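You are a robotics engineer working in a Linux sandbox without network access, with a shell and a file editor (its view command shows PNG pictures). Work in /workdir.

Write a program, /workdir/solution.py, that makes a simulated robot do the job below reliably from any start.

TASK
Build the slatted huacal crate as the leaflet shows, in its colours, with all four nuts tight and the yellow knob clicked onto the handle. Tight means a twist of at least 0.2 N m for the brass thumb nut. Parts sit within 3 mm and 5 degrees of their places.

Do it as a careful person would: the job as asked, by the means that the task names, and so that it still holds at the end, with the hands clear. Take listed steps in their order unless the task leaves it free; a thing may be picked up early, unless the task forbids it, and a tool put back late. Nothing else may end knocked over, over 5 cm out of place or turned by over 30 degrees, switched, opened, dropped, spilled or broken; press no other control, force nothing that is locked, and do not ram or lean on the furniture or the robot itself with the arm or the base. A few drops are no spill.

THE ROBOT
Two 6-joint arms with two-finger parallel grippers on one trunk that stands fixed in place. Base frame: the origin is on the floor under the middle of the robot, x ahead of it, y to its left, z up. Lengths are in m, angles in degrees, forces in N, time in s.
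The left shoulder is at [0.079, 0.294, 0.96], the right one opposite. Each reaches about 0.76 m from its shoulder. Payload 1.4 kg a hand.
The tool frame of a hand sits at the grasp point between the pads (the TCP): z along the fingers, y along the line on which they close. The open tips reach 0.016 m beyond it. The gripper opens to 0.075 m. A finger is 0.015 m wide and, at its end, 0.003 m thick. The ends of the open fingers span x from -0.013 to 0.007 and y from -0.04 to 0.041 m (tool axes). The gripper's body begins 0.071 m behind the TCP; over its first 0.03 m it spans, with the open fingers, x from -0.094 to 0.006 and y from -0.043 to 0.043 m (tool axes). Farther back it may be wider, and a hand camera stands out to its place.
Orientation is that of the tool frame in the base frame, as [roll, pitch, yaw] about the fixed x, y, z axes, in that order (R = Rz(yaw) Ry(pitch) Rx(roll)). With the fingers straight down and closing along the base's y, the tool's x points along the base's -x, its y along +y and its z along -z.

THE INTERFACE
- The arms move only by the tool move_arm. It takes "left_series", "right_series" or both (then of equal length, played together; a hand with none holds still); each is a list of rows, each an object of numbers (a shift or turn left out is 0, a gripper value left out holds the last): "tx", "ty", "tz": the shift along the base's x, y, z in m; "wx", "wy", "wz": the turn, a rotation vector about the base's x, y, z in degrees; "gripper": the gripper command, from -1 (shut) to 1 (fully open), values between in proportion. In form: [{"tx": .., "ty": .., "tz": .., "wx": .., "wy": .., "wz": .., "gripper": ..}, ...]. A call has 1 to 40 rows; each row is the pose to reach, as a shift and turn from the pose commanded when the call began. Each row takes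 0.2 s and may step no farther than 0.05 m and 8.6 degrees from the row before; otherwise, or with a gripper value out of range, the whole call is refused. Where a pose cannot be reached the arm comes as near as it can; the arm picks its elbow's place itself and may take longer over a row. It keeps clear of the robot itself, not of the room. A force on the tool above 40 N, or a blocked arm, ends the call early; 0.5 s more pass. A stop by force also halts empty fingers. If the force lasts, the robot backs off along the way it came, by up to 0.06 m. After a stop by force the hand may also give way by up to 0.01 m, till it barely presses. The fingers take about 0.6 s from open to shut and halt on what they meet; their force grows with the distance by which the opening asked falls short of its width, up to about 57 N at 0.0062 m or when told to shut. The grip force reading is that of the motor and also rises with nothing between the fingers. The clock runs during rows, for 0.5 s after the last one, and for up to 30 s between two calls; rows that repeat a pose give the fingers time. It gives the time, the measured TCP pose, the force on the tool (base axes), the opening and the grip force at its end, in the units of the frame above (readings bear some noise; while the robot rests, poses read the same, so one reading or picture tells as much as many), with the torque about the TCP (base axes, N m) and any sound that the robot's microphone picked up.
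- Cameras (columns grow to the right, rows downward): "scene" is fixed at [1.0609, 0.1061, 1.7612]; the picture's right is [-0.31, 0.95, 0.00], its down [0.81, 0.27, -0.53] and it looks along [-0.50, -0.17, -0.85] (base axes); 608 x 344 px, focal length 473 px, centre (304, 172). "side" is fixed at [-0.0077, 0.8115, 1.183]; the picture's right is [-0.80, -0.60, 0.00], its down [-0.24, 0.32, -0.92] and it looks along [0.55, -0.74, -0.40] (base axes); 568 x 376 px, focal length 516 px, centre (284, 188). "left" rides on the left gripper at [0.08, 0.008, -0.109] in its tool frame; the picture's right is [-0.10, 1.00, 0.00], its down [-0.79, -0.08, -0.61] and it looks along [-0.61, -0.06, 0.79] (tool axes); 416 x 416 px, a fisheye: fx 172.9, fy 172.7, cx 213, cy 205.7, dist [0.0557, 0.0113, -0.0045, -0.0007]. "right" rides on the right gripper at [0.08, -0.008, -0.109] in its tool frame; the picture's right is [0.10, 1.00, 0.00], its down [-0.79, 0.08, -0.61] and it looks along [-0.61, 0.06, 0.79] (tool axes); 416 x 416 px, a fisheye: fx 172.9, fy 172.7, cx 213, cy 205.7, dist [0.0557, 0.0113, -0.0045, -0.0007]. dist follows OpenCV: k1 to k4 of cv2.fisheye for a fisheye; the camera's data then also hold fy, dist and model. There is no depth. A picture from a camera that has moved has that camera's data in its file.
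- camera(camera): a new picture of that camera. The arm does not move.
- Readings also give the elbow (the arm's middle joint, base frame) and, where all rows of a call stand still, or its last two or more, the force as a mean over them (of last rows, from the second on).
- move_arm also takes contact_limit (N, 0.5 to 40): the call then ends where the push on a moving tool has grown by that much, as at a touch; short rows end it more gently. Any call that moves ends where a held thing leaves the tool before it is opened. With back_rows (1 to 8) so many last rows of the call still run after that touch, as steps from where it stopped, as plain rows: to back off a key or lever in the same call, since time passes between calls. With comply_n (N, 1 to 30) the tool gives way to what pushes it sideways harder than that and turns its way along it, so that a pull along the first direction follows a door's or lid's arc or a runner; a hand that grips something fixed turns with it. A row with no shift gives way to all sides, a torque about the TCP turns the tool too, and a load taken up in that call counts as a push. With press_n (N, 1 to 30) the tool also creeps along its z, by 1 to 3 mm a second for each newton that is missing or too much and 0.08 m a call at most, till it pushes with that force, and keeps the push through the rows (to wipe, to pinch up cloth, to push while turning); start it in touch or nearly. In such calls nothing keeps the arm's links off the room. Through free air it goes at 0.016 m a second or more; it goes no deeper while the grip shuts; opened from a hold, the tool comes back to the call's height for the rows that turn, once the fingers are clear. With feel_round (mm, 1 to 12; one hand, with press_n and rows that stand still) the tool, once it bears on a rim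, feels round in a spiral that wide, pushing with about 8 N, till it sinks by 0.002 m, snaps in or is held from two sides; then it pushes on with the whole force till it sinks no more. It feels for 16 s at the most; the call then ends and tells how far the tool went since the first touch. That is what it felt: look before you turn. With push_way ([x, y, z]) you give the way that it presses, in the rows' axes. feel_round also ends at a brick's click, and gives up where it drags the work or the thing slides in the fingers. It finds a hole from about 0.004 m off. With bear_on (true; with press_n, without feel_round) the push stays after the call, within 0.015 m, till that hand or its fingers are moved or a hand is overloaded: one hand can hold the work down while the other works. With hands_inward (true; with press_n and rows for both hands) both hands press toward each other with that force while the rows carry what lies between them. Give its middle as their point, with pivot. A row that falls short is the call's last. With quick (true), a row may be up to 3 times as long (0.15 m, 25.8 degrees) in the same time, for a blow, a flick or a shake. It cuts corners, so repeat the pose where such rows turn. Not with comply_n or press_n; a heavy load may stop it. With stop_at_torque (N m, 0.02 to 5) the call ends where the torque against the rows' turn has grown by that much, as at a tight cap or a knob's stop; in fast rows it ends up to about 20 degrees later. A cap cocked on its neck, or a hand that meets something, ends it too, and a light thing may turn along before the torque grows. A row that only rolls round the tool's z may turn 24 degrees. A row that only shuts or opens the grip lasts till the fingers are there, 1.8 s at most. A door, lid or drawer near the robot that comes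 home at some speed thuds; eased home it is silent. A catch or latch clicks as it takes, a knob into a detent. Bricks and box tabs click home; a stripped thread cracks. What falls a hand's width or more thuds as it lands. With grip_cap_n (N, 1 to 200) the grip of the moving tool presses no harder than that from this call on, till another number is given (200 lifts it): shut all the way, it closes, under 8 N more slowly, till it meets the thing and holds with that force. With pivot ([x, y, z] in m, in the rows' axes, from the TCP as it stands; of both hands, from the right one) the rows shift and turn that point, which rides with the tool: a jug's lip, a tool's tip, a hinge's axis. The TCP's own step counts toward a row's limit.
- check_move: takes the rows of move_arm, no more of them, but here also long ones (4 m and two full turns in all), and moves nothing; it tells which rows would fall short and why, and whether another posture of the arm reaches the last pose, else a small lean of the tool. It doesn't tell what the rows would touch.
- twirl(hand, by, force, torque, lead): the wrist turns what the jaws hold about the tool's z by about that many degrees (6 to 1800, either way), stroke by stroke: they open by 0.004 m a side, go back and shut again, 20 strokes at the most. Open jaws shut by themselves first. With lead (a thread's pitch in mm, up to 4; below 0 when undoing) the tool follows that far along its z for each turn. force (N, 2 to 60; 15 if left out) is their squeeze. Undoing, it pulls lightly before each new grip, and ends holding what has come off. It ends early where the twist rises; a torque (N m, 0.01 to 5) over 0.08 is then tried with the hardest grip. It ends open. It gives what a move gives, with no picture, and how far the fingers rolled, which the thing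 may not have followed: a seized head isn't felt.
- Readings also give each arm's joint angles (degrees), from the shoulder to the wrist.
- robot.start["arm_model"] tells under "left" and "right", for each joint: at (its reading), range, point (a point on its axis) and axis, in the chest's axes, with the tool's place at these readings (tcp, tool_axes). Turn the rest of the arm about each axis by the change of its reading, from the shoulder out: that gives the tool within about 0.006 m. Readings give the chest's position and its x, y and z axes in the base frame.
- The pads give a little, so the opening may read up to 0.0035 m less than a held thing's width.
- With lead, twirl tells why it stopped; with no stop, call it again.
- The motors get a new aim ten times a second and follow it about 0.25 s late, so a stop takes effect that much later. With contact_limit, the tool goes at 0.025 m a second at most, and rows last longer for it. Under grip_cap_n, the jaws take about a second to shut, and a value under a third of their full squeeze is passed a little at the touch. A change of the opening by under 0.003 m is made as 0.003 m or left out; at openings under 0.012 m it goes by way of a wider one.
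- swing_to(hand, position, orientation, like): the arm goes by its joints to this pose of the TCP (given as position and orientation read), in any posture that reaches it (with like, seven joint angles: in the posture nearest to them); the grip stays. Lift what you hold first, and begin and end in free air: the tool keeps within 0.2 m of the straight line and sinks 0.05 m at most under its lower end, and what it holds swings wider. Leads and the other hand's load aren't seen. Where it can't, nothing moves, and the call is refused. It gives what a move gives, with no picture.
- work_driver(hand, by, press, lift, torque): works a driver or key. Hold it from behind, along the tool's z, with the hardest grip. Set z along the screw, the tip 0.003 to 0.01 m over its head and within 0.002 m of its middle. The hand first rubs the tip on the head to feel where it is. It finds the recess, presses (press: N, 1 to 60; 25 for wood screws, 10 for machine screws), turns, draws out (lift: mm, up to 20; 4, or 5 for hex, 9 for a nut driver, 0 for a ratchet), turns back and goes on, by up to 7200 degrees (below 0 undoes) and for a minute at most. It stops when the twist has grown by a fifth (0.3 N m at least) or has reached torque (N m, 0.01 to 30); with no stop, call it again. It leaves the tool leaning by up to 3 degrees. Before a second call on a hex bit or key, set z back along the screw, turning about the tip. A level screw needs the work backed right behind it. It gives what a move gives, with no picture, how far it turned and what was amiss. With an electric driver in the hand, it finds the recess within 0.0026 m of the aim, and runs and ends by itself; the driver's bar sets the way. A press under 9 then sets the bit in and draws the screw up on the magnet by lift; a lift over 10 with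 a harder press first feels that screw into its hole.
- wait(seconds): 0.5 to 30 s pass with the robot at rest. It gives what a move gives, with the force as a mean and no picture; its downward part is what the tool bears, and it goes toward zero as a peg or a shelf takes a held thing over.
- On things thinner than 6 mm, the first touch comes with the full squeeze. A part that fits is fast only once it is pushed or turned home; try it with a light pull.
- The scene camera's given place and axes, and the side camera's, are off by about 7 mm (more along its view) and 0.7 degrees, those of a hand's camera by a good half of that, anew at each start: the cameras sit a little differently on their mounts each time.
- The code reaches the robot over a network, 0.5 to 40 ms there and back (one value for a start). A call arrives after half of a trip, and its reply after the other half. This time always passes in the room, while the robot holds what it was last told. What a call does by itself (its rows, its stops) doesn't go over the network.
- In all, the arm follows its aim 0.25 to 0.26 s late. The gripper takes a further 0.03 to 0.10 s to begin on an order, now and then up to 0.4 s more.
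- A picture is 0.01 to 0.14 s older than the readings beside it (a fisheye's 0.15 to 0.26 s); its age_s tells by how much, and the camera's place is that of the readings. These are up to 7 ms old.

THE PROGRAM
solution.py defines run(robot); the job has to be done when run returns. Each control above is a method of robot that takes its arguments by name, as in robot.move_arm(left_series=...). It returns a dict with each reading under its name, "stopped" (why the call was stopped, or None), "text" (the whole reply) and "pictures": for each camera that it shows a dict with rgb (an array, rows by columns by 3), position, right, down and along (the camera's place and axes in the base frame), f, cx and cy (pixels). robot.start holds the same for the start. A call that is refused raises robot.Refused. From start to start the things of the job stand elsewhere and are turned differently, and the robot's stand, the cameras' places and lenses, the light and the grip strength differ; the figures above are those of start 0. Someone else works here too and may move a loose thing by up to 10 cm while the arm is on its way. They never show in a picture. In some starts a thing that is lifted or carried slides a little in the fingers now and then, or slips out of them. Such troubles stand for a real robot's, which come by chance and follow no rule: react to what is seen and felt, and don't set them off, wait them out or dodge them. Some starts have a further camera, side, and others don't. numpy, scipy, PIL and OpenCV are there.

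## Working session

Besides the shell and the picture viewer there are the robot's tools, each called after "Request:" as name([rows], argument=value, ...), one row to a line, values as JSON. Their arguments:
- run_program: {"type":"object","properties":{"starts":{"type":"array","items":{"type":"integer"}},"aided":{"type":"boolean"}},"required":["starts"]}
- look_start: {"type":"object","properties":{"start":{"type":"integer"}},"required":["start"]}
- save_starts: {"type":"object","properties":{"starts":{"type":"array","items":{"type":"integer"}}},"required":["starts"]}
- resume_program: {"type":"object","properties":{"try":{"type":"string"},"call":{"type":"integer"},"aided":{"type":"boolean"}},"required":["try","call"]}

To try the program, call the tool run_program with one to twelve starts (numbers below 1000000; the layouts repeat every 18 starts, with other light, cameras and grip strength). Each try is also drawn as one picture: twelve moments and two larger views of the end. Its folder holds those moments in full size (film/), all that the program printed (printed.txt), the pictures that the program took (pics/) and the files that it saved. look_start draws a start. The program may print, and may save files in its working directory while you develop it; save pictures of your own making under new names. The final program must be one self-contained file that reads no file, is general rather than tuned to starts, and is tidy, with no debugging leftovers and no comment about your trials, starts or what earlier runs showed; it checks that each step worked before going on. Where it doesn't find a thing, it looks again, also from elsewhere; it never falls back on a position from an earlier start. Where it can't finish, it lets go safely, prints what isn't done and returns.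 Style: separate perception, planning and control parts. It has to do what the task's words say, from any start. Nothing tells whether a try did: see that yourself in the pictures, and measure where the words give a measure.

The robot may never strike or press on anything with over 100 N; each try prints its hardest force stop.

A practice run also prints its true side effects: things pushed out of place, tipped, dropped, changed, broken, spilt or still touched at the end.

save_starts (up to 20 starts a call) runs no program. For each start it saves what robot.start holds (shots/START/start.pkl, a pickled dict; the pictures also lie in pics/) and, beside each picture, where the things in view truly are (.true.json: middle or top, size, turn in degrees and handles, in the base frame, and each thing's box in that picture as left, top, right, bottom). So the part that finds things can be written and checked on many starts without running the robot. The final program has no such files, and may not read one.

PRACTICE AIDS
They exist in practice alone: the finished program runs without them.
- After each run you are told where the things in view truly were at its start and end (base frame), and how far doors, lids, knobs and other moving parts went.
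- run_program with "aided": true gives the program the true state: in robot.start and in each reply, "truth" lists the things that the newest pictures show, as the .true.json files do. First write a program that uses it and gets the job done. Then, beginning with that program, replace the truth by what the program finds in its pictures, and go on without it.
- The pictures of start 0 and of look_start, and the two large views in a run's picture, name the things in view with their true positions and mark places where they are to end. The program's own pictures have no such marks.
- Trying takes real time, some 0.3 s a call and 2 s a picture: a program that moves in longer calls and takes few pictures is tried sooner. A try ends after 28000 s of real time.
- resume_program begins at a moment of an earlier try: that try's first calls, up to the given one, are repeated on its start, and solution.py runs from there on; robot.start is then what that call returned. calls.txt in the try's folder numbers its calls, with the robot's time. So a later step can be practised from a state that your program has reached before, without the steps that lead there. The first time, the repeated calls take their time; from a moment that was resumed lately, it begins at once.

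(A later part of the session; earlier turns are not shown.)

Request:
run_program(starts=[73,76,81,85,86,87,78,82,84,79,72,89])

```text
start 73: the program ran to its end; ended at 1999 s after 1269 calls; force stops 0; side effects: none; picture: runs/031_start73/film.png
truly, at the start (base frame, m): huacal floor middle [0.43, -0.036, 0.803], turned -88.0 degrees; short slat middle [0.547, -0.049, 0.747], turned 89.0 degrees; short slat middle [0.527, -0.292, 0.747], turned -6.0 degrees; red slat middle [0.596, 0.294, 0.747], turned -1.0 degrees; red slat middle [0.511, 0.118, 0.747], turned -179.0 degrees; short slat middle [0.515, -0.205, 0.747], turned -24.0 degrees; short slat middle [0.558, -0.47, 0.747], turned 23.0 degrees; white slat middle [0.241, -0.002, 0.747], turned 87.0 degrees; white slat middle [0.346, 0.318, 0.747], turned 7.0 degrees; short slat middle [0.303, -0.457, 0.747], turned -104.0 degrees; short slat middle [0.542, -0.593, 0.747], turned 32.0 degrees; green slat middle [0.515, 0.412, 0.747], turned 4.0 degrees; green slat middle [0.413, 0.236, 0.747], turned -1.0 degrees; blue handle end middle [0.276, -0.273, 0.773], turned 146.0 degrees; blue handle end middle [0.381, -0.306, 0.773], turned -83.0 degrees; wooden handle rod middle [0.309, -0.051, 0.758], turned -180.0 degrees
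truly, at the end (base frame, m): huacal floor middle [0.433, 0.045, 0.803], turned -121.0 degrees; short slat middle [0.383, -0.036, 0.819], turned -32.0 degrees; short slat middle [0.383, -0.036, 0.791], turned -31.0 degrees; red slat middle [0.379, 0.077, 0.777], turned -121.0 degrees; red slat middle [0.486, 0.011, 0.777], turned 59.0 degrees; short slat middle [0.384, -0.037, 0.763], turned -32.0 degrees; short slat middle [0.482, 0.126, 0.791], turned -32.0 degrees; white slat middle [0.485, 0.013, 0.805], turned 59.0 degrees; white slat middle [0.38, 0.076, 0.805], turned -121.0 degrees; short slat middle [0.481, 0.126, 0.763], turned -31.0 degrees; short slat middle [0.482, 0.126, 0.819], turned -31.0 degrees; green slat middle [0.486, 0.012, 0.833], turned -121.0 degrees; green slat middle [0.379, 0.076, 0.833], turned -121.0 degrees; blue handle end middle [0.482, 0.126, 0.873], turned 149.0 degrees; blue handle end middle [0.384, -0.036, 0.873], turned -31.0 degrees; wooden handle rod middle [0.429, -0.409, 0.758], turned 133.0 degrees
Setback: the nut part is not where it was
Setback: the floor part is not where it was
Setback: the left arm was stopped: out of reach
Setback: the left arm was stopped: out of reach
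Setback: the left arm was stopped: out of reach
Setback: the left arm was stopped: out of reach
Setback: the left arm was stopped: out of reach
Setback: the left arm was stopped: out of reach
Setback: the left arm was stopped: out of reach
Not done: tightening the nuts, the handle rod, the knob, putting the rod's rest back.
calls 1268

start 76: the program ran to its end; ended at 2392 s after 1562 calls; force stops 0; side effects: none; picture: runs/031_start76/film.png
truly, at the start (base frame, m): huacal floor middle [0.565, -0.076, 0.803], turned 87.0 degrees; short slat middle [0.524, -0.215, 0.747], turned 2.0 degrees; short slat middle [0.586, -0.303, 0.747], turned 19.0 degrees; red slat middle [0.492, 0.272, 0.747], turned 7.0 degrees; red slat middle [0.44, 0.178, 0.747], turned 1.0 degrees; short slat middle [0.387, -0.417, 0.747], turned -99.0 degrees; short slat middle [0.51, -0.435, 0.747], turned 147.0 degrees; white slat middle [0.672, 0.176, 0.747], turned -103.0 degrees; white slat middle [0.495, 0.335, 0.747], turned 5.0 degrees; short slat middle [0.718, -0.501, 0.747], turned 58.0 degrees; short slat middle [0.367, -0.57, 0.747], turned 47.0 degrees; green slat middle [0.538, 0.475, 0.747], turned -157.0 degrees; green slat middle [0.515, 0.221, 0.747], turned 0.0 degrees; blue handle end middle [0.306, -0.395, 0.773], turned 75.0 degrees; blue handle end middle [0.302, -0.218, 0.773], turned 104.0 degrees; wooden handle rod middle [0.38, -0.109, 0.758], turned -177.0 degrees
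truly, at the end (base frame, m): huacal floor middle [0.335, 0.076, 0.803], turned 56.0 degrees; short slat middle [0.389, 0.155, 0.791], turned -34.0 degrees; short slat middle [0.283, -0.003, 0.819], turned -34.0 degrees; red slat middle [0.284, 0.111, 0.777], turned -124.0 degrees; red slat middle [0.386, 0.041, 0.777], turned -123.0 degrees; short slat middle [0.388, 0.156, 0.763], turned -34.0 degrees; short slat middle [0.282, -0.003, 0.763], turned 146.0 degrees; white slat middle [0.386, 0.041, 0.805], turned 56.0 degrees; white slat middle [0.284, 0.111, 0.805], turned -124.0 degrees; short slat middle [0.389, 0.155, 0.819], turned -34.0 degrees; short slat middle [0.283, -0.002, 0.791], turned 146.0 degrees; green slat middle [0.387, 0.041, 0.833], turned 56.0 degrees; green slat middle [0.283, 0.11, 0.833], turned -124.0 degrees; blue handle end middle [0.282, -0.002, 0.873], turned 146.0 degrees; blue handle end middle [0.388, 0.155, 0.873], turned -33.0 degrees; wooden handle rod middle [0.616, -0.373, 0.758], turned 91.0 degrees
Setback: the floor part is not where it was
Setback: the left arm was stopped: out of reach
Setback: the left arm was stopped: out of reach
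Setback: the left arm was stopped: out of reach
Setback: the left arm was stopped: out of reach
Setback: the left arm was stopped: out of reach
Setback: the left arm was stopped: out of reach
Setback: the left arm was stopped: out of reach
Not done: tightening the nuts, the handle rod, the knob, putting the rod's rest back.
calls 1561

start 81: the program ran to its end; ended at 2172 s after 1424 calls; force stops 0; side effects: none; picture: runs/031_start81/film.png
truly, at the start (base frame, m): huacal floor middle [0.537, -0.002, 0.803], turned 43.0 degrees; short slat middle [0.549, -0.172, 0.747], turned -2.0 degrees; short slat middle [0.554, -0.23, 0.747], turned -2.0 degrees; red slat middle [0.584, 0.317, 0.747], turned 4.0 degrees; red slat middle [0.529, 0.166, 0.747], turned -3.0 degrees; short slat middle [0.557, -0.28, 0.747], turned -3.0 degrees; short slat middle [0.537, -0.329, 0.747], turned 5.0 degrees; white slat middle [0.515, 0.218, 0.747], turned 0.0 degrees; white slat middle [0.545, 0.419, 0.747], turned 5.0 degrees; short slat middle [0.659, -0.413, 0.747], turned -176.0 degrees; short slat middle [0.478, -0.403, 0.747], turned -15.0 degrees; green slat middle [0.572, 0.52, 0.747], turned 162.0 degrees; green slat middle [0.537, 0.265, 0.747], turned 2.0 degrees; blue handle end middle [0.413, -0.257, 0.773], turned -105.0 degrees; blue handle end middle [0.346, -0.216, 0.773], turned 98.0 degrees; wooden handle rod middle [0.356, 0.092, 0.758], turned -172.0 degrees
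truly, at the end (base frame, m): huacal floor middle [0.37, -0.136, 0.803], turned 88.0 degrees; short slat middle [0.374, -0.04, 0.791], turned -2.0 degrees; short slat middle [0.365, -0.23, 0.819], turned -3.0 degrees; red slat middle [0.308, -0.134, 0.777], turned -93.0 degrees; red slat middle [0.432, -0.139, 0.777], turned -93.0 degrees; short slat middle [0.365, -0.232, 0.763], turned -2.0 degrees; short slat middle [0.366, -0.23, 0.791], turned -2.0 degrees; white slat middle [0.308, -0.133, 0.805], turned -93.0 degrees; white slat middle [0.432, -0.139, 0.805], turned -93.0 degrees; short slat middle [0.374, -0.041, 0.819], turned 177.0 degrees; short slat middle [0.374, -0.04, 0.763], turned -3.0 degrees; green slat middle [0.432, -0.139, 0.833], turned 87.0 degrees; green slat middle [0.308, -0.134, 0.833], turned -93.0 degrees; blue handle end middle [0.365, -0.23, 0.873], turned -3.0 degrees; blue handle end middle [0.374, -0.04, 0.873], turned 178.0 degrees; wooden handle rod middle [0.369, -0.139, 0.889], turned 178.0 degrees
Setback: the red part is not where it was
Setback: the left arm was stopped: stopped in row 3 (left hand): the held thing left the tool; the commanded pose is now the measured one
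The crate is built.
calls 1423

start 85: the program ran to its end; ended at 2239 s after 1458 calls; force stops 0; side effects: none; picture: runs/031_start85/film.png
truly, at the start (base frame, m): huacal floor middle [0.52, -0.04, 0.803], turned -90.0 degrees; short slat middle [0.544, -0.184, 0.747], turned 3.0 degrees; short slat middle [0.489, -0.348, 0.747], turned -16.0 degrees; red slat middle [0.515, 0.274, 0.747], turned 0.0 degrees; red slat middle [0.568, 0.112, 0.747], turned 1.0 degrees; short slat middle [0.538, -0.429, 0.747], turned -179.0 degrees; short slat middle [0.519, -0.275, 0.747], turned 171.0 degrees; white slat middle [0.52, 0.167, 0.747], turned -3.0 degrees; white slat middle [0.582, 0.337, 0.747], turned 166.0 degrees; short slat middle [0.586, -0.553, 0.747], turned 164.0 degrees; short slat middle [0.523, -0.473, 0.747], turned 1.0 degrees; green slat middle [0.549, 0.477, 0.747], turned 144.0 degrees; green slat middle [0.418, 0.218, 0.747], turned -179.0 degrees; blue handle end middle [0.325, -0.402, 0.773], turned 76.0 degrees; blue handle end middle [0.311, -0.164, 0.773], turned 74.0 degrees; wooden handle rod middle [0.394, -0.133, 0.758], turned -172.0 degrees
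truly, at the end (base frame, m): huacal floor middle [0.385, 0.105, 0.803], turned -87.0 degrees; short slat middle [0.389, 0.01, 0.819], turned 3.0 degrees; short slat middle [0.381, 0.201, 0.763], turned 3.0 degrees; red slat middle [0.446, 0.108, 0.777], turned -87.0 degrees; red slat middle [0.323, 0.102, 0.777], turned -87.0 degrees; short slat middle [0.389, 0.011, 0.791], turned -177.0 degrees; short slat middle [0.389, 0.011, 0.763], turned -177.0 degrees; white slat middle [0.446, 0.108, 0.805], turned -87.0 degrees; white slat middle [0.323, 0.101, 0.805], turned 93.0 degrees; short slat middle [0.38, 0.2, 0.819], turned -177.0 degrees; short slat middle [0.38, 0.201, 0.791], turned 3.0 degrees; green slat middle [0.447, 0.107, 0.833], turned 93.0 degrees; green slat middle [0.322, 0.102, 0.833], turned 93.0 degrees; blue handle end middle [0.389, 0.011, 0.873], turned -177.0 degrees; blue handle end middle [0.38, 0.2, 0.873], turned -177.0 degrees; wooden handle rod middle [0.384, 0.109, 0.889], turned 3.0 degrees
Setback: the floor part is not where it was
The crate is built.
calls 1457

start 86: the program ran to its end; ended at 2422 s after 1570 calls; force stops 0; side effects: none; picture: runs/031_start86/film.png
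truly, at the start (base frame, m): huacal floor middle [0.637, -0.163, 0.803], turned -168.0 degrees; short slat middle [0.38, -0.391, 0.747], turned -94.0 degrees; short slat middle [0.603, -0.341, 0.747], turned 1.0 degrees; red slat middle [0.58, 0.216, 0.747], turned 4.0 degrees; red slat middle [0.549, -0.001, 0.747], turned -160.0 degrees; short slat middle [0.713, -0.586, 0.747], turned 128.0 degrees; short slat middle [0.406, -0.57, 0.747], turned -96.0 degrees; white slat middle [0.487, 0.124, 0.747], turned 176.0 degrees; white slat middle [0.518, 0.293, 0.747], turned 177.0 degrees; short slat middle [0.694, -0.383, 0.747], turned 1.0 degrees; short slat middle [0.549, -0.452, 0.747], turned -11.0 degrees; green slat middle [0.696, 0.39, 0.747], turned 170.0 degrees; green slat middle [0.565, 0.171, 0.747], turned 0.0 degrees; blue handle end middle [0.43, -0.364, 0.773], turned -87.0 degrees; blue handle end middle [0.479, -0.324, 0.773], turned -86.0 degrees; wooden handle rod middle [0.376, -0.087, 0.758], turned -163.0 degrees
truly, at the end (base frame, m): huacal floor middle [0.377, 0.015, 0.803], turned 94.0 degrees; short slat middle [0.371, 0.11, 0.791], turned 4.0 degrees; short slat middle [0.383, -0.079, 0.791], turned 4.0 degrees; red slat middle [0.439, 0.019, 0.777], turned -86.0 degrees; red slat middle [0.316, 0.01, 0.777], turned 94.0 degrees; short slat middle [0.371, 0.11, 0.819], turned -176.0 degrees; short slat middle [0.383, -0.08, 0.763], turned 4.0 degrees; white slat middle [0.316, 0.011, 0.805], turned 94.0 degrees; white slat middle [0.439, 0.019, 0.805], turned 94.0 degrees; short slat middle [0.383, -0.079, 0.819], turned 3.0 degrees; short slat middle [0.371, 0.109, 0.763], turned 4.0 degrees; green slat middle [0.439, 0.02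, 0.833], turned 94.0 degrees; green slat middle [0.316, 0.01, 0.833], turned -86.0 degrees; blue handle end middle [0.371, 0.11, 0.873], turned 3.0 degrees; blue handle end middle [0.383, -0.079, 0.873], turned 4.0 degrees; wooden handle rod middle [0.343, -0.605, 0.758], turned -2.0 degrees
Setback: the white part is not where it was
Setback: the white part is not where it was
Setback: the left arm was stopped: stopped in row 4 (left hand): the held thing left the tool; the commanded pose is now the measured one
Setback: the right arm was stopped: stopped in row 15 (right hand): the held thing left the tool; the commanded pose is now the measured one
Setback: the right arm was stopped: stopped in row 4 (right hand): the held thing left the tool; the commanded pose is now the measured one
Setback: there is no rod part to be had
Setback: there is no rod part to be had
Setback: there is no rod part to be had
Setback: there is no rod part to be had
Setback: there is no rod part to be had
Setback: there is no rod part to be had
Not done: the handle rod, the knob, putting the rod's rest back.
calls 1569

start 87: the program ran to its end; ended at 2166 s after 1398 calls; force stops 0; side effects: none; picture: runs/031_start87/film.png
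truly, at the start (base frame, m): huacal floor middle [0.537, 0.128, 0.803], turned -90.0 degrees; short slat middle [0.587, -0.046, 0.747], turned -153.0 degrees; short slat middle [0.31, -0.416, 0.747], turned 91.0 degrees; red slat middle [0.551, 0.389, 0.747], turned 18.0 degrees; red slat middle [0.513, 0.268, 0.747], turned 1.0 degrees; short slat middle [0.288, -0.015, 0.747], turned -84.0 degrees; short slat middle [0.46, -0.416, 0.747], turned 162.0 degrees; white slat middle [0.519, 0.312, 0.747], turned -2.0 degrees; white slat middle [0.527, 0.476, 0.747], turned -7.0 degrees; short slat middle [0.656, -0.264, 0.747], turned -27.0 degrees; short slat middle [0.52, -0.259, 0.747], turned -103.0 degrees; green slat middle [0.521, 0.535, 0.747], turned -1.0 degrees; green slat middle [0.265, 0.394, 0.747], turned -92.0 degrees; blue handle end middle [0.456, -0.221, 0.773], turned -82.0 degrees; blue handle end middle [0.4, -0.167, 0.773], turned -87.0 degrees; wooden handle rod middle [0.382, 0.067, 0.758], turned -157.0 degrees
truly, at the end (base frame, m): huacal floor middle [0.36, -0.162, 0.803], turned -91.0 degrees; short slat middle [0.357, -0.257, 0.819], turned 179.0 degrees; short slat middle [0.358, -0.257, 0.763], turned 179.0 degrees; red slat middle [0.422, -0.164, 0.777], turned -91.0 degrees; red slat middle [0.298, -0.162, 0.777], turned -91.0 degrees; short slat middle [0.361, -0.067, 0.791], turned 179.0 degrees; short slat middle [0.362, -0.068, 0.763], turned 179.0 degrees; white slat middle [0.298, -0.162, 0.805], turned -91.0 degrees; white slat middle [0.422, -0.164, 0.805], turned -91.0 degrees; short slat middle [0.361, -0.067, 0.819], turned -1.0 degrees; short slat middle [0.359, -0.257, 0.791], turned 179.0 degrees; green slat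 middle [0.422, -0.164, 0.833], turned -91.0 degrees; green slat middle [0.298, -0.162, 0.833], turned -91.0 degrees; blue handle end middle [0.358, -0.257, 0.873], turned -1.0 degrees; blue handle end middle [0.361, -0.068, 0.873], turned -1.0 degrees; wooden handle rod middle [0.359, -0.167, 0.889], turned 179.0 degrees
Setback: the green part is not where it was
Setback: the green part is not where it was
The crate is built.
calls 1397

start 78: the program ran to its end; ended at 2470 s after 1593 calls; force stops 0; side effects: none; picture: runs/031_start78/film.png
truly, at the start (base frame, m): huacal floor middle [0.548, 0.122, 0.803], turned 180.0 degrees; short slat middle [0.578, -0.066, 0.747], turned 34.0 degrees; short slat middle [0.344, -0.322, 0.747], turned 90.0 degrees; red slat middle [0.444, 0.43, 0.747], turned -5.0 degrees; red slat middle [0.528, 0.25, 0.747], turned -12.0 degrees; short slat middle [0.655, -0.183, 0.747], turned -7.0 degrees; short slat middle [0.642, -0.255, 0.747], turned -6.0 degrees; white slat middle [0.569, 0.316, 0.747], turned 1.0 degrees; white slat middle [0.48, 0.484, 0.747], turned -3.0 degrees; short slat middle [0.474, -0.427, 0.747], turned 9.0 degrees; short slat middle [0.727, -0.368, 0.747], turned 0.0 degrees; green slat middle [0.662, 0.554, 0.747], turned 169.0 degrees; green slat middle [0.521, 0.372, 0.747], turned -4.0 degrees; blue handle end middle [0.367, -0.135, 0.773], turned -88.0 degrees; blue handle end middle [0.448, -0.046, 0.773], turned 73.0 degrees; wooden handle rod middle [0.36, 0.162, 0.758], turned -177.0 degrees
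truly, at the end (base frame, m): huacal floor middle [0.385, 0.401, 0.803], turned -96.0 degrees; short slat middle [0.373, 0.307, 0.791], turned -6.0 degrees; short slat middle [0.396, 0.495, 0.763], turned 173.0 degrees; red slat middle [0.324, 0.407, 0.777], turned -96.0 degrees; red slat middle [0.447, 0.394, 0.777], turned -97.0 degrees; short slat middle [0.395, 0.496, 0.791], turned -6.0 degrees; short slat middle [0.374, 0.307, 0.819], turned -7.0 degrees; white slat middle [0.324, 0.407, 0.805], turned -97.0 degrees; white slat middle [0.447, 0.394, 0.805], turned -96.0 degrees; short slat middle [0.374, 0.307, 0.763], turned -6.0 degrees; short slat middle [0.395, 0.496, 0.819], turned -7.0 degrees; green slat middle [0.323, 0.408, 0.833], turned 83.0 degrees; green slat middle [0.446, 0.393, 0.833], turned -96.0 degrees; blue handle end middle [0.395, 0.495, 0.873], turned -7.0 degrees; blue handle end middle [0.373, 0.307, 0.873], turned -7.0 degrees; wooden handle rod middle [0.384, 0.399, 0.889], turned 173.0 degrees
The crate is built.
calls 1592

start 82: the program ran to its end; ended at 2246 s after 1435 calls; force stops 0; side effects: none; picture: runs/031_start82/film.png
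truly, at the start (base frame, m): huacal floor middle [0.485, 0.043, 0.803], turned -172.0 degrees; short slat middle [0.537, -0.123, 0.747], turned -4.0 degrees; short slat middle [0.544, -0.169, 0.747], turned 2.0 degrees; red slat middle [0.268, 0.395, 0.747], turned -96.0 degrees; red slat middle [0.487, 0.208, 0.747], turned -7.0 degrees; short slat middle [0.522, -0.22, 0.747], turned 4.0 degrees; short slat middle [0.548, -0.297, 0.747], turned 173.0 degrees; white slat middle [0.426, 0.266, 0.747], turned -3.0 degrees; white slat middle [0.473, 0.409, 0.747], turned -8.0 degrees; short slat middle [0.301, -0.437, 0.747], turned 16.0 degrees; short slat middle [0.663, -0.381, 0.747], turned -3.0 degrees; green slat middle [0.477, 0.579, 0.747], turned 127.0 degrees; green slat middle [0.426, 0.328, 0.747], turned -7.0 degrees; blue handle end middle [0.342, -0.188, 0.773], turned 131.0 degrees; blue handle end middle [0.305, -0.319, 0.773], turned 148.0 degrees; wooden handle rod middle [0.311, 0.098, 0.758], turned -177.0 degrees
truly, at the end (base frame, m): huacal floor middle [0.351, -0.131, 0.803], turned -92.0 degrees; short slat middle [0.347, -0.226, 0.819], turned -2.0 degrees; short slat middle [0.355, -0.036, 0.791], turned -3.0 degrees; red slat middle [0.413, -0.135, 0.777], turned 88.0 degrees; red slat middle [0.289, -0.13, 0.777], turned -92.0 degrees; short slat middle [0.347, -0.226, 0.763], turned -2.0 degrees; short slat middle [0.353, -0.037, 0.763], turned 178.0 degrees; white slat middle [0.289, -0.13, 0.805], turned -92.0 degrees; white slat middle [0.412, -0.134, 0.805], turned -92.0 degrees; short slat middle [0.346, -0.226, 0.791], turned -3.0 degrees; short slat middle [0.354, -0.037, 0.819], turned -3.0 degrees; green slat middle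 [0.413, -0.134, 0.833], turned 88.0 degrees; green slat middle [0.288, -0.13, 0.833], turned -92.0 degrees; blue handle end middle [0.347, -0.225, 0.873], turned 178.0 degrees; blue handle end middle [0.355, -0.036, 0.873], turned 178.0 degrees; wooden handle rod middle [0.351, -0.135, 0.889], turned 178.0 degrees
Setback: the floor part is not where it was
The crate is built.
calls 1434

start 84: the program ran to its end; ended at 2535 s after 1650 calls; force stops 0; side effects: none; picture: runs/031_start84/film.png
truly, at the start (base frame, m): huacal floor middle [0.56, 0.05, 0.803], turned -90.0 degrees; short slat middle [0.677, 0.12, 0.747], turned 92.0 degrees; short slat middle [0.61, -0.132, 0.747], turned -20.0 degrees; red slat middle [0.599, 0.38, 0.747], turned 2.0 degrees; red slat middle [0.45, 0.214, 0.747], turned 6.0 degrees; short slat middle [0.374, -0.293, 0.747], turned 63.0 degrees; short slat middle [0.346, -0.026, 0.747], turned 104.0 degrees; white slat middle [0.548, 0.27, 0.747], turned 4.0 degrees; white slat middle [0.588, 0.432, 0.747], turned 3.0 degrees; short slat middle [0.691, -0.312, 0.747], turned -19.0 degrees; short slat middle [0.552, -0.389, 0.747], turned -12.0 degrees; green slat middle [0.465, 0.581, 0.747], turned 17.0 degrees; green slat middle [0.522, 0.327, 0.747], turned 6.0 degrees; blue handle end middle [0.468, -0.499, 0.773], turned -47.0 degrees; blue handle end middle [0.466, -0.238, 0.773], turned 86.0 degrees; wooden handle rod middle [0.422, 0.0, 0.758], turned 176.0 degrees
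truly, at the end (base frame, m): huacal floor middle [0.364, 0.24, 0.803], turned -94.0 degrees; short slat middle [0.369, 0.334, 0.819], turned 176.0 degrees; short slat middle [0.371, 0.335, 0.791], turned -4.0 degrees; red slat middle [0.425, 0.235, 0.777], turned -94.0 degrees; red slat middle [0.303, 0.245, 0.777], turned -94.0 degrees; short slat middle [0.357, 0.146, 0.791], turned -4.0 degrees; short slat middle [0.37, 0.334, 0.763], turned 176.0 degrees; white slat middle [0.303, 0.244, 0.805], turned -94.0 degrees; white slat middle [0.425, 0.235, 0.805], turned -94.0 degrees; short slat middle [0.357, 0.146, 0.819], turned -4.0 degrees; short slat middle [0.358, 0.145, 0.763], turned -4.0 degrees; green slat middle [0.426, 0.235, 0.833], turned -94.0 degrees; green slat middle [0.302, 0.243, 0.833], turned -94.0 degrees; blue handle end middle [0.357, 0.146, 0.873], turned -4.0 degrees; blue handle end middle [0.37, 0.335, 0.873], turned 177.0 degrees; wooden handle rod middle [0.363, 0.238, 0.889], turned 176.0 degrees
The crate is built.
calls 1649

start 79: the program ran to its end; ended at 2322 s after 1493 calls; force stops 0; side effects: none; picture: runs/031_start79/film.png
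truly, at the start (base frame, m): huacal floor middle [0.572, -0.05, 0.803], turned -148.0 degrees; short slat middle [0.631, -0.232, 0.747], turned 4.0 degrees; short slat middle [0.453, -0.219, 0.747], turned 171.0 degrees; red slat middle [0.573, 0.232, 0.747], turned -1.0 degrees; red slat middle [0.608, 0.115, 0.747], turned 4.0 degrees; short slat middle [0.532, -0.318, 0.747], turned -15.0 degrees; short slat middle [0.486, -0.577, 0.747], turned 7.0 degrees; white slat middle [0.398, 0.166, 0.747], turned -3.0 degrees; white slat middle [0.641, 0.326, 0.747], turned -6.0 degrees; short slat middle [0.584, -0.39, 0.747], turned -176.0 degrees; short slat middle [0.592, -0.47, 0.747], turned -18.0 degrees; green slat middle [0.368, 0.375, 0.747], turned 97.0 degrees; green slat middle [0.531, 0.48, 0.747], turned -27.0 degrees; blue handle end middle [0.335, -0.514, 0.773], turned 127.0 degrees; blue handle end middle [0.324, -0.338, 0.773], turned -98.0 degrees; wooden handle rod middle [0.359, -0.051, 0.758], turned -180.0 degrees
truly, at the end (base frame, m): huacal floor middle [0.367, 0.183, 0.803], turned -96.0 degrees; short slat middle [0.377, 0.277, 0.819], turned -6.0 degrees; short slat middle [0.356, 0.089, 0.763], turned 174.0 degrees; red slat middle [0.306, 0.19, 0.777], turned -96.0 degrees; red slat middle [0.429, 0.176, 0.777], turned -96.0 degrees; short slat middle [0.378, 0.278, 0.763], turned -6.0 degrees; short slat middle [0.357, 0.089, 0.791], turned -6.0 degrees; white slat middle [0.306, 0.19, 0.805], turned -96.0 degrees; white slat middle [0.429, 0.175, 0.805], turned -97.0 degrees; short slat middle [0.378, 0.278, 0.791], turned 174.0 degrees; short slat middle [0.357, 0.089, 0.819], turned -6.0 degrees; green slat middle [0.305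, 0.189, 0.833], turned -96.0 degrees; green slat middle [0.429, 0.176, 0.833], turned -96.0 degrees; blue handle end middle [0.378, 0.278, 0.873], turned 174.0 degrees; blue handle end middle [0.357, 0.089, 0.873], turned -6.0 degrees; wooden handle rod middle [0.367, 0.181, 0.889], turned 174.0 degrees
The crate is built.
calls 1492

start 72: the program ran to its end; ended at 2326 s after 1458 calls; force stops 0; side effects: none; picture: runs/031_start72/film.png
truly, at the start (base frame, m): huacal floor middle [0.626, -0.023, 0.803], turned 158.0 degrees; short slat middle [0.557, -0.194, 0.747], turned -10.0 degrees; short slat middle [0.665, -0.288, 0.747], turned 3.0 degrees; red slat middle [0.585, 0.278, 0.747], turned 2.0 degrees; red slat middle [0.565, 0.115, 0.747], turned 0.0 degrees; short slat middle [0.679, -0.33, 0.747], turned 180.0 degrees; short slat middle [0.6, -0.374, 0.747], turned 0.0 degrees; white slat middle [0.579, 0.165, 0.747], turned 3.0 degrees; white slat middle [0.55, 0.325, 0.747], turned -1.0 degrees; short slat middle [0.423, -0.298, 0.747], turned 178.0 degrees; short slat middle [0.523, -0.511, 0.747], turned 34.0 degrees; green slat middle [0.562, 0.407, 0.747], turned 3.0 degrees; green slat middle [0.565, 0.221, 0.747], turned 0.0 degrees; blue handle end middle [0.374, -0.446, 0.773], turned -76.0 degrees; blue handle end middle [0.595, -0.601, 0.773], turned 1.0 degrees; wooden handle rod middle [0.413, -0.071, 0.758], turned 168.0 degrees
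truly, at the end (base frame, m): huacal floor middle [0.381, -0.309, 0.803], turned 99.0 degrees; short slat middle [0.366, -0.215, 0.763], turned 9.0 degrees; short slat middle [0.396, -0.403, 0.819], turned 9.0 degrees; red slat middle [0.443, -0.3, 0.777], turned -81.0 degrees; red slat middle [0.32, -0.319, 0.777], turned -81.0 degrees; short slat middle [0.367, -0.215, 0.819], turned -171.0 degrees; short slat middle [0.366, -0.217, 0.791], turned 9.0 degrees; white slat middle [0.443, -0.301, 0.805], turned -81.0 degrees; white slat middle [0.321, -0.32, 0.805], turned -81.0 degrees; short slat middle [0.396, -0.404, 0.763], turned -172.0 degrees; short slat middle [0.395, -0.403, 0.791], turned 9.0 degrees; green slat middle [0.443, -0.3, 0.833], turned -81.0 degrees; green slat middle [0.321, -0.319, 0.833], turned -81.0 degrees; blue handle end middle [0.397, -0.404, 0.873], turned 9.0 degrees; blue handle end middle [0.367, -0.216, 0.873], turned 9.0 degrees; wooden handle rod middle [0.382, -0.307, 0.889], turned 9.0 degrees
The crate is built.
calls 1457

start 89: the program ran to its end; ended at 2393 s after 1552 calls; force stops 0; side effects: none; picture: runs/031_start89/film.png
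truly, at the start (base frame, m): huacal floor middle [0.536, -0.055, 0.803], turned -42.0 degrees; short slat middle [0.533, -0.211, 0.747], turned 3.0 degrees; short slat middle [0.561, -0.282, 0.747], turned -5.0 degrees; red slat middle [0.458, 0.266, 0.747], turned 0.0 degrees; red slat middle [0.553, 0.112, 0.747], turned 1.0 degrees; short slat middle [0.552, -0.436, 0.747], turned 171.0 degrees; short slat middle [0.634, -0.377, 0.747], turned 2.0 degrees; white slat middle [0.502, 0.163, 0.747], turned -3.0 degrees; white slat middle [0.454, 0.311, 0.747], turned 0.0 degrees; short slat middle [0.537, -0.553, 0.747], turned -116.0 degrees; short slat middle [0.311, -0.444, 0.747], turned -74.0 degrees; green slat middle [0.441, 0.496, 0.747], turned 141.0 degrees; green slat middle [0.505, 0.217, 0.747], turned 2.0 degrees; blue handle end middle [0.336, -0.261, 0.773], turned 66.0 degrees; blue handle end middle [0.436, -0.329, 0.773], turned -83.0 degrees; wooden handle rod middle [0.363, 0.031, 0.758], turned -179.0 degrees
truly, at the end (base frame, m): huacal floor middle [0.367, 0.261, 0.803], turned -91.0 degrees; short slat middle [0.369, 0.356, 0.763], turned -1.0 degrees; short slat middle [0.364, 0.167, 0.791], turned -1.0 degrees; red slat middle [0.429, 0.259, 0.777], turned -92.0 degrees; red slat middle [0.306, 0.262, 0.777], turned -91.0 degrees; short slat middle [0.369, 0.356, 0.791], turned 179.0 degrees; short slat middle [0.364, 0.167, 0.819], turned -1.0 degrees; white slat middle [0.306, 0.262, 0.805], turned -91.0 degrees; white slat middle [0.43, 0.26, 0.805], turned -91.0 degrees; short slat middle [0.37, 0.356, 0.819], turned -1.0 degrees; short slat middle [0.365, 0.166, 0.763], turned -2.0 degrees; green slat middle [0.306, 0.262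, 0.833], turned 89.0 degrees; green slat middle [0.429, 0.259, 0.833], turned -91.0 degrees; blue handle end middle [0.37, 0.356, 0.873], turned 179.0 degrees; blue handle end middle [0.364, 0.167, 0.873], turned -1.0 degrees; wooden handle rod middle [0.366, 0.259, 0.889], turned 179.0 degrees
The crate is built.
calls 1551
```

```bash
cd /workdir; grep -n "Setback\|out of reach" runs/031_start73/dev.txt | head -30; tail -50 runs/031_start73/dev.txt | cut -c1-220
```

```text
618:SETBACK 1164 the left arm was stopped: out of reach
624:SETBACK 1181 the left arm was stopped: out of reach
630:SETBACK 1197 the left arm was stopped: out of reach
636:SETBACK 1214 the left arm was stopped: out of reach
642:SETBACK 1230 the left arm was stopped: out of reach
648:SETBACK 1246 the left arm was stopped: out of reach
654:SETBACK 1263 the left arm was stopped: out of reach
    look 1128 [ 0.1 -0.5  0.3] 0.19  *flo454/1077
    stroke 2 w 0.0242 [0.3 0.6 0.9] [-0.2   0.14  0.  ] stopped in row 6 (left hand): the torque grew by the amount  [432.   56.4  60.3] 1817.4 
tighten left [ 0.095 -0.062  0.114]
    look 1137 [ 0.1 -1.6  0.9] 0.15  *flo411/783
    look 1140 [-0.  0.  0.] 0.17  *flo391/765
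    look 1145 [-0.3 -0.3  0. ] 0.17  *flo332/735
    stroke 22 w 0.0239 [ 0.8 -1.9  1.5] [-0.12  0.06  0.12]  [434.2  57.5  60.4] 1838.7 
    look 1151 [-0.1 -0.4  0.5] 0.29  *flo326/753
    stroke 13 w 0.0239 [0.1 0.  1.5] [-0.09 -0.01 -0.05] stopped in row 13 (left hand): the torque grew by the amount [433.4  58.   59.9] 1848.2 
    look 1157 [ 0.1 -0.2 -0.1] 0.1  *flo325/656
    stroke 3 w 0.0251 [ 1.6 -0.3  0.5] [-0.13  0.16  0.  ] stopped in row 6 (left hand): the torque grew by the amount  [434.2  56.6  60.2] 1855.4 
tighten left [-0.095  0.062  0.114]
SETBACK 1164 the left arm was stopped: out of reach
== step call 1167 cpu 107 t 1862.2
    look 1170 [-0.1  0.1  0.4] 0.11  *flo564/1091
    look 1173 [-0.2  0.5 -0.2] 0.13  *flo481/987
hold right 0.0329
tighten left [-0.095  0.062  0.114]
SETBACK 1181 the left arm was stopped: out of reach
== step call 1184 cpu 108 t 1884.9
    look 1187 [-0.  -0.2  0. ] 0.06  *flo547/1084
    look 1190 [-0.1  0.5 -0.2] 0.08  *flo491/973
hold right 0.0329
tighten left [-0.095  0.062  0.114]
SETBACK 1197 the left arm was stopped: out of reach
== step call 1200 cpu 110 t 1905.8
    look 1203 [-0.1 -0.1  0.1] 0.01  *flo491/1076
    look 1206 [0. 0. 0.] 0.08  *flo427/942
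hold right 0.0329
tighten left [-0.095  0.062  0.114]
SETBACK 1214 the left arm was stopped: out of reach
== step call 1217 cpu 111 t 1927.7
    look 1220 [0.2 0.1 0. ] 0.08  *flo531/1087
    look 1223 [-0.1  0.5 -0.2] 0.13  *flo478/963
hold right 0.0332
tighten left [-0.095  0.062  0.114]
SETBACK 1230 the left arm was stopped: out of reach
== step call 1233 cpu 113 t 1949.6
    look 1236 [-0.1  0.  -0. ] 0.09  *flo559/1107
    look 1238 [-0.1 -0.   0. ] 0.05  *flo442/950
hold right 0.0329
tighten left [-0.095  0.062  0.114]
SETBACK 1246 the left arm was stopped: out of reach
== step call 1249 cpu 114 t 1970.8
    look 1252 [ 0.3 -0.2  0.2] 0.12  *flo540/1082
    look 1255 [-0.2  0.5 -0.2] 0.07  *flo473/961
hold right 0.0329
tighten left [-0.095  0.062  0.114]
SETBACK 1263 the left arm was stopped: out of reach
== end call 1268
```

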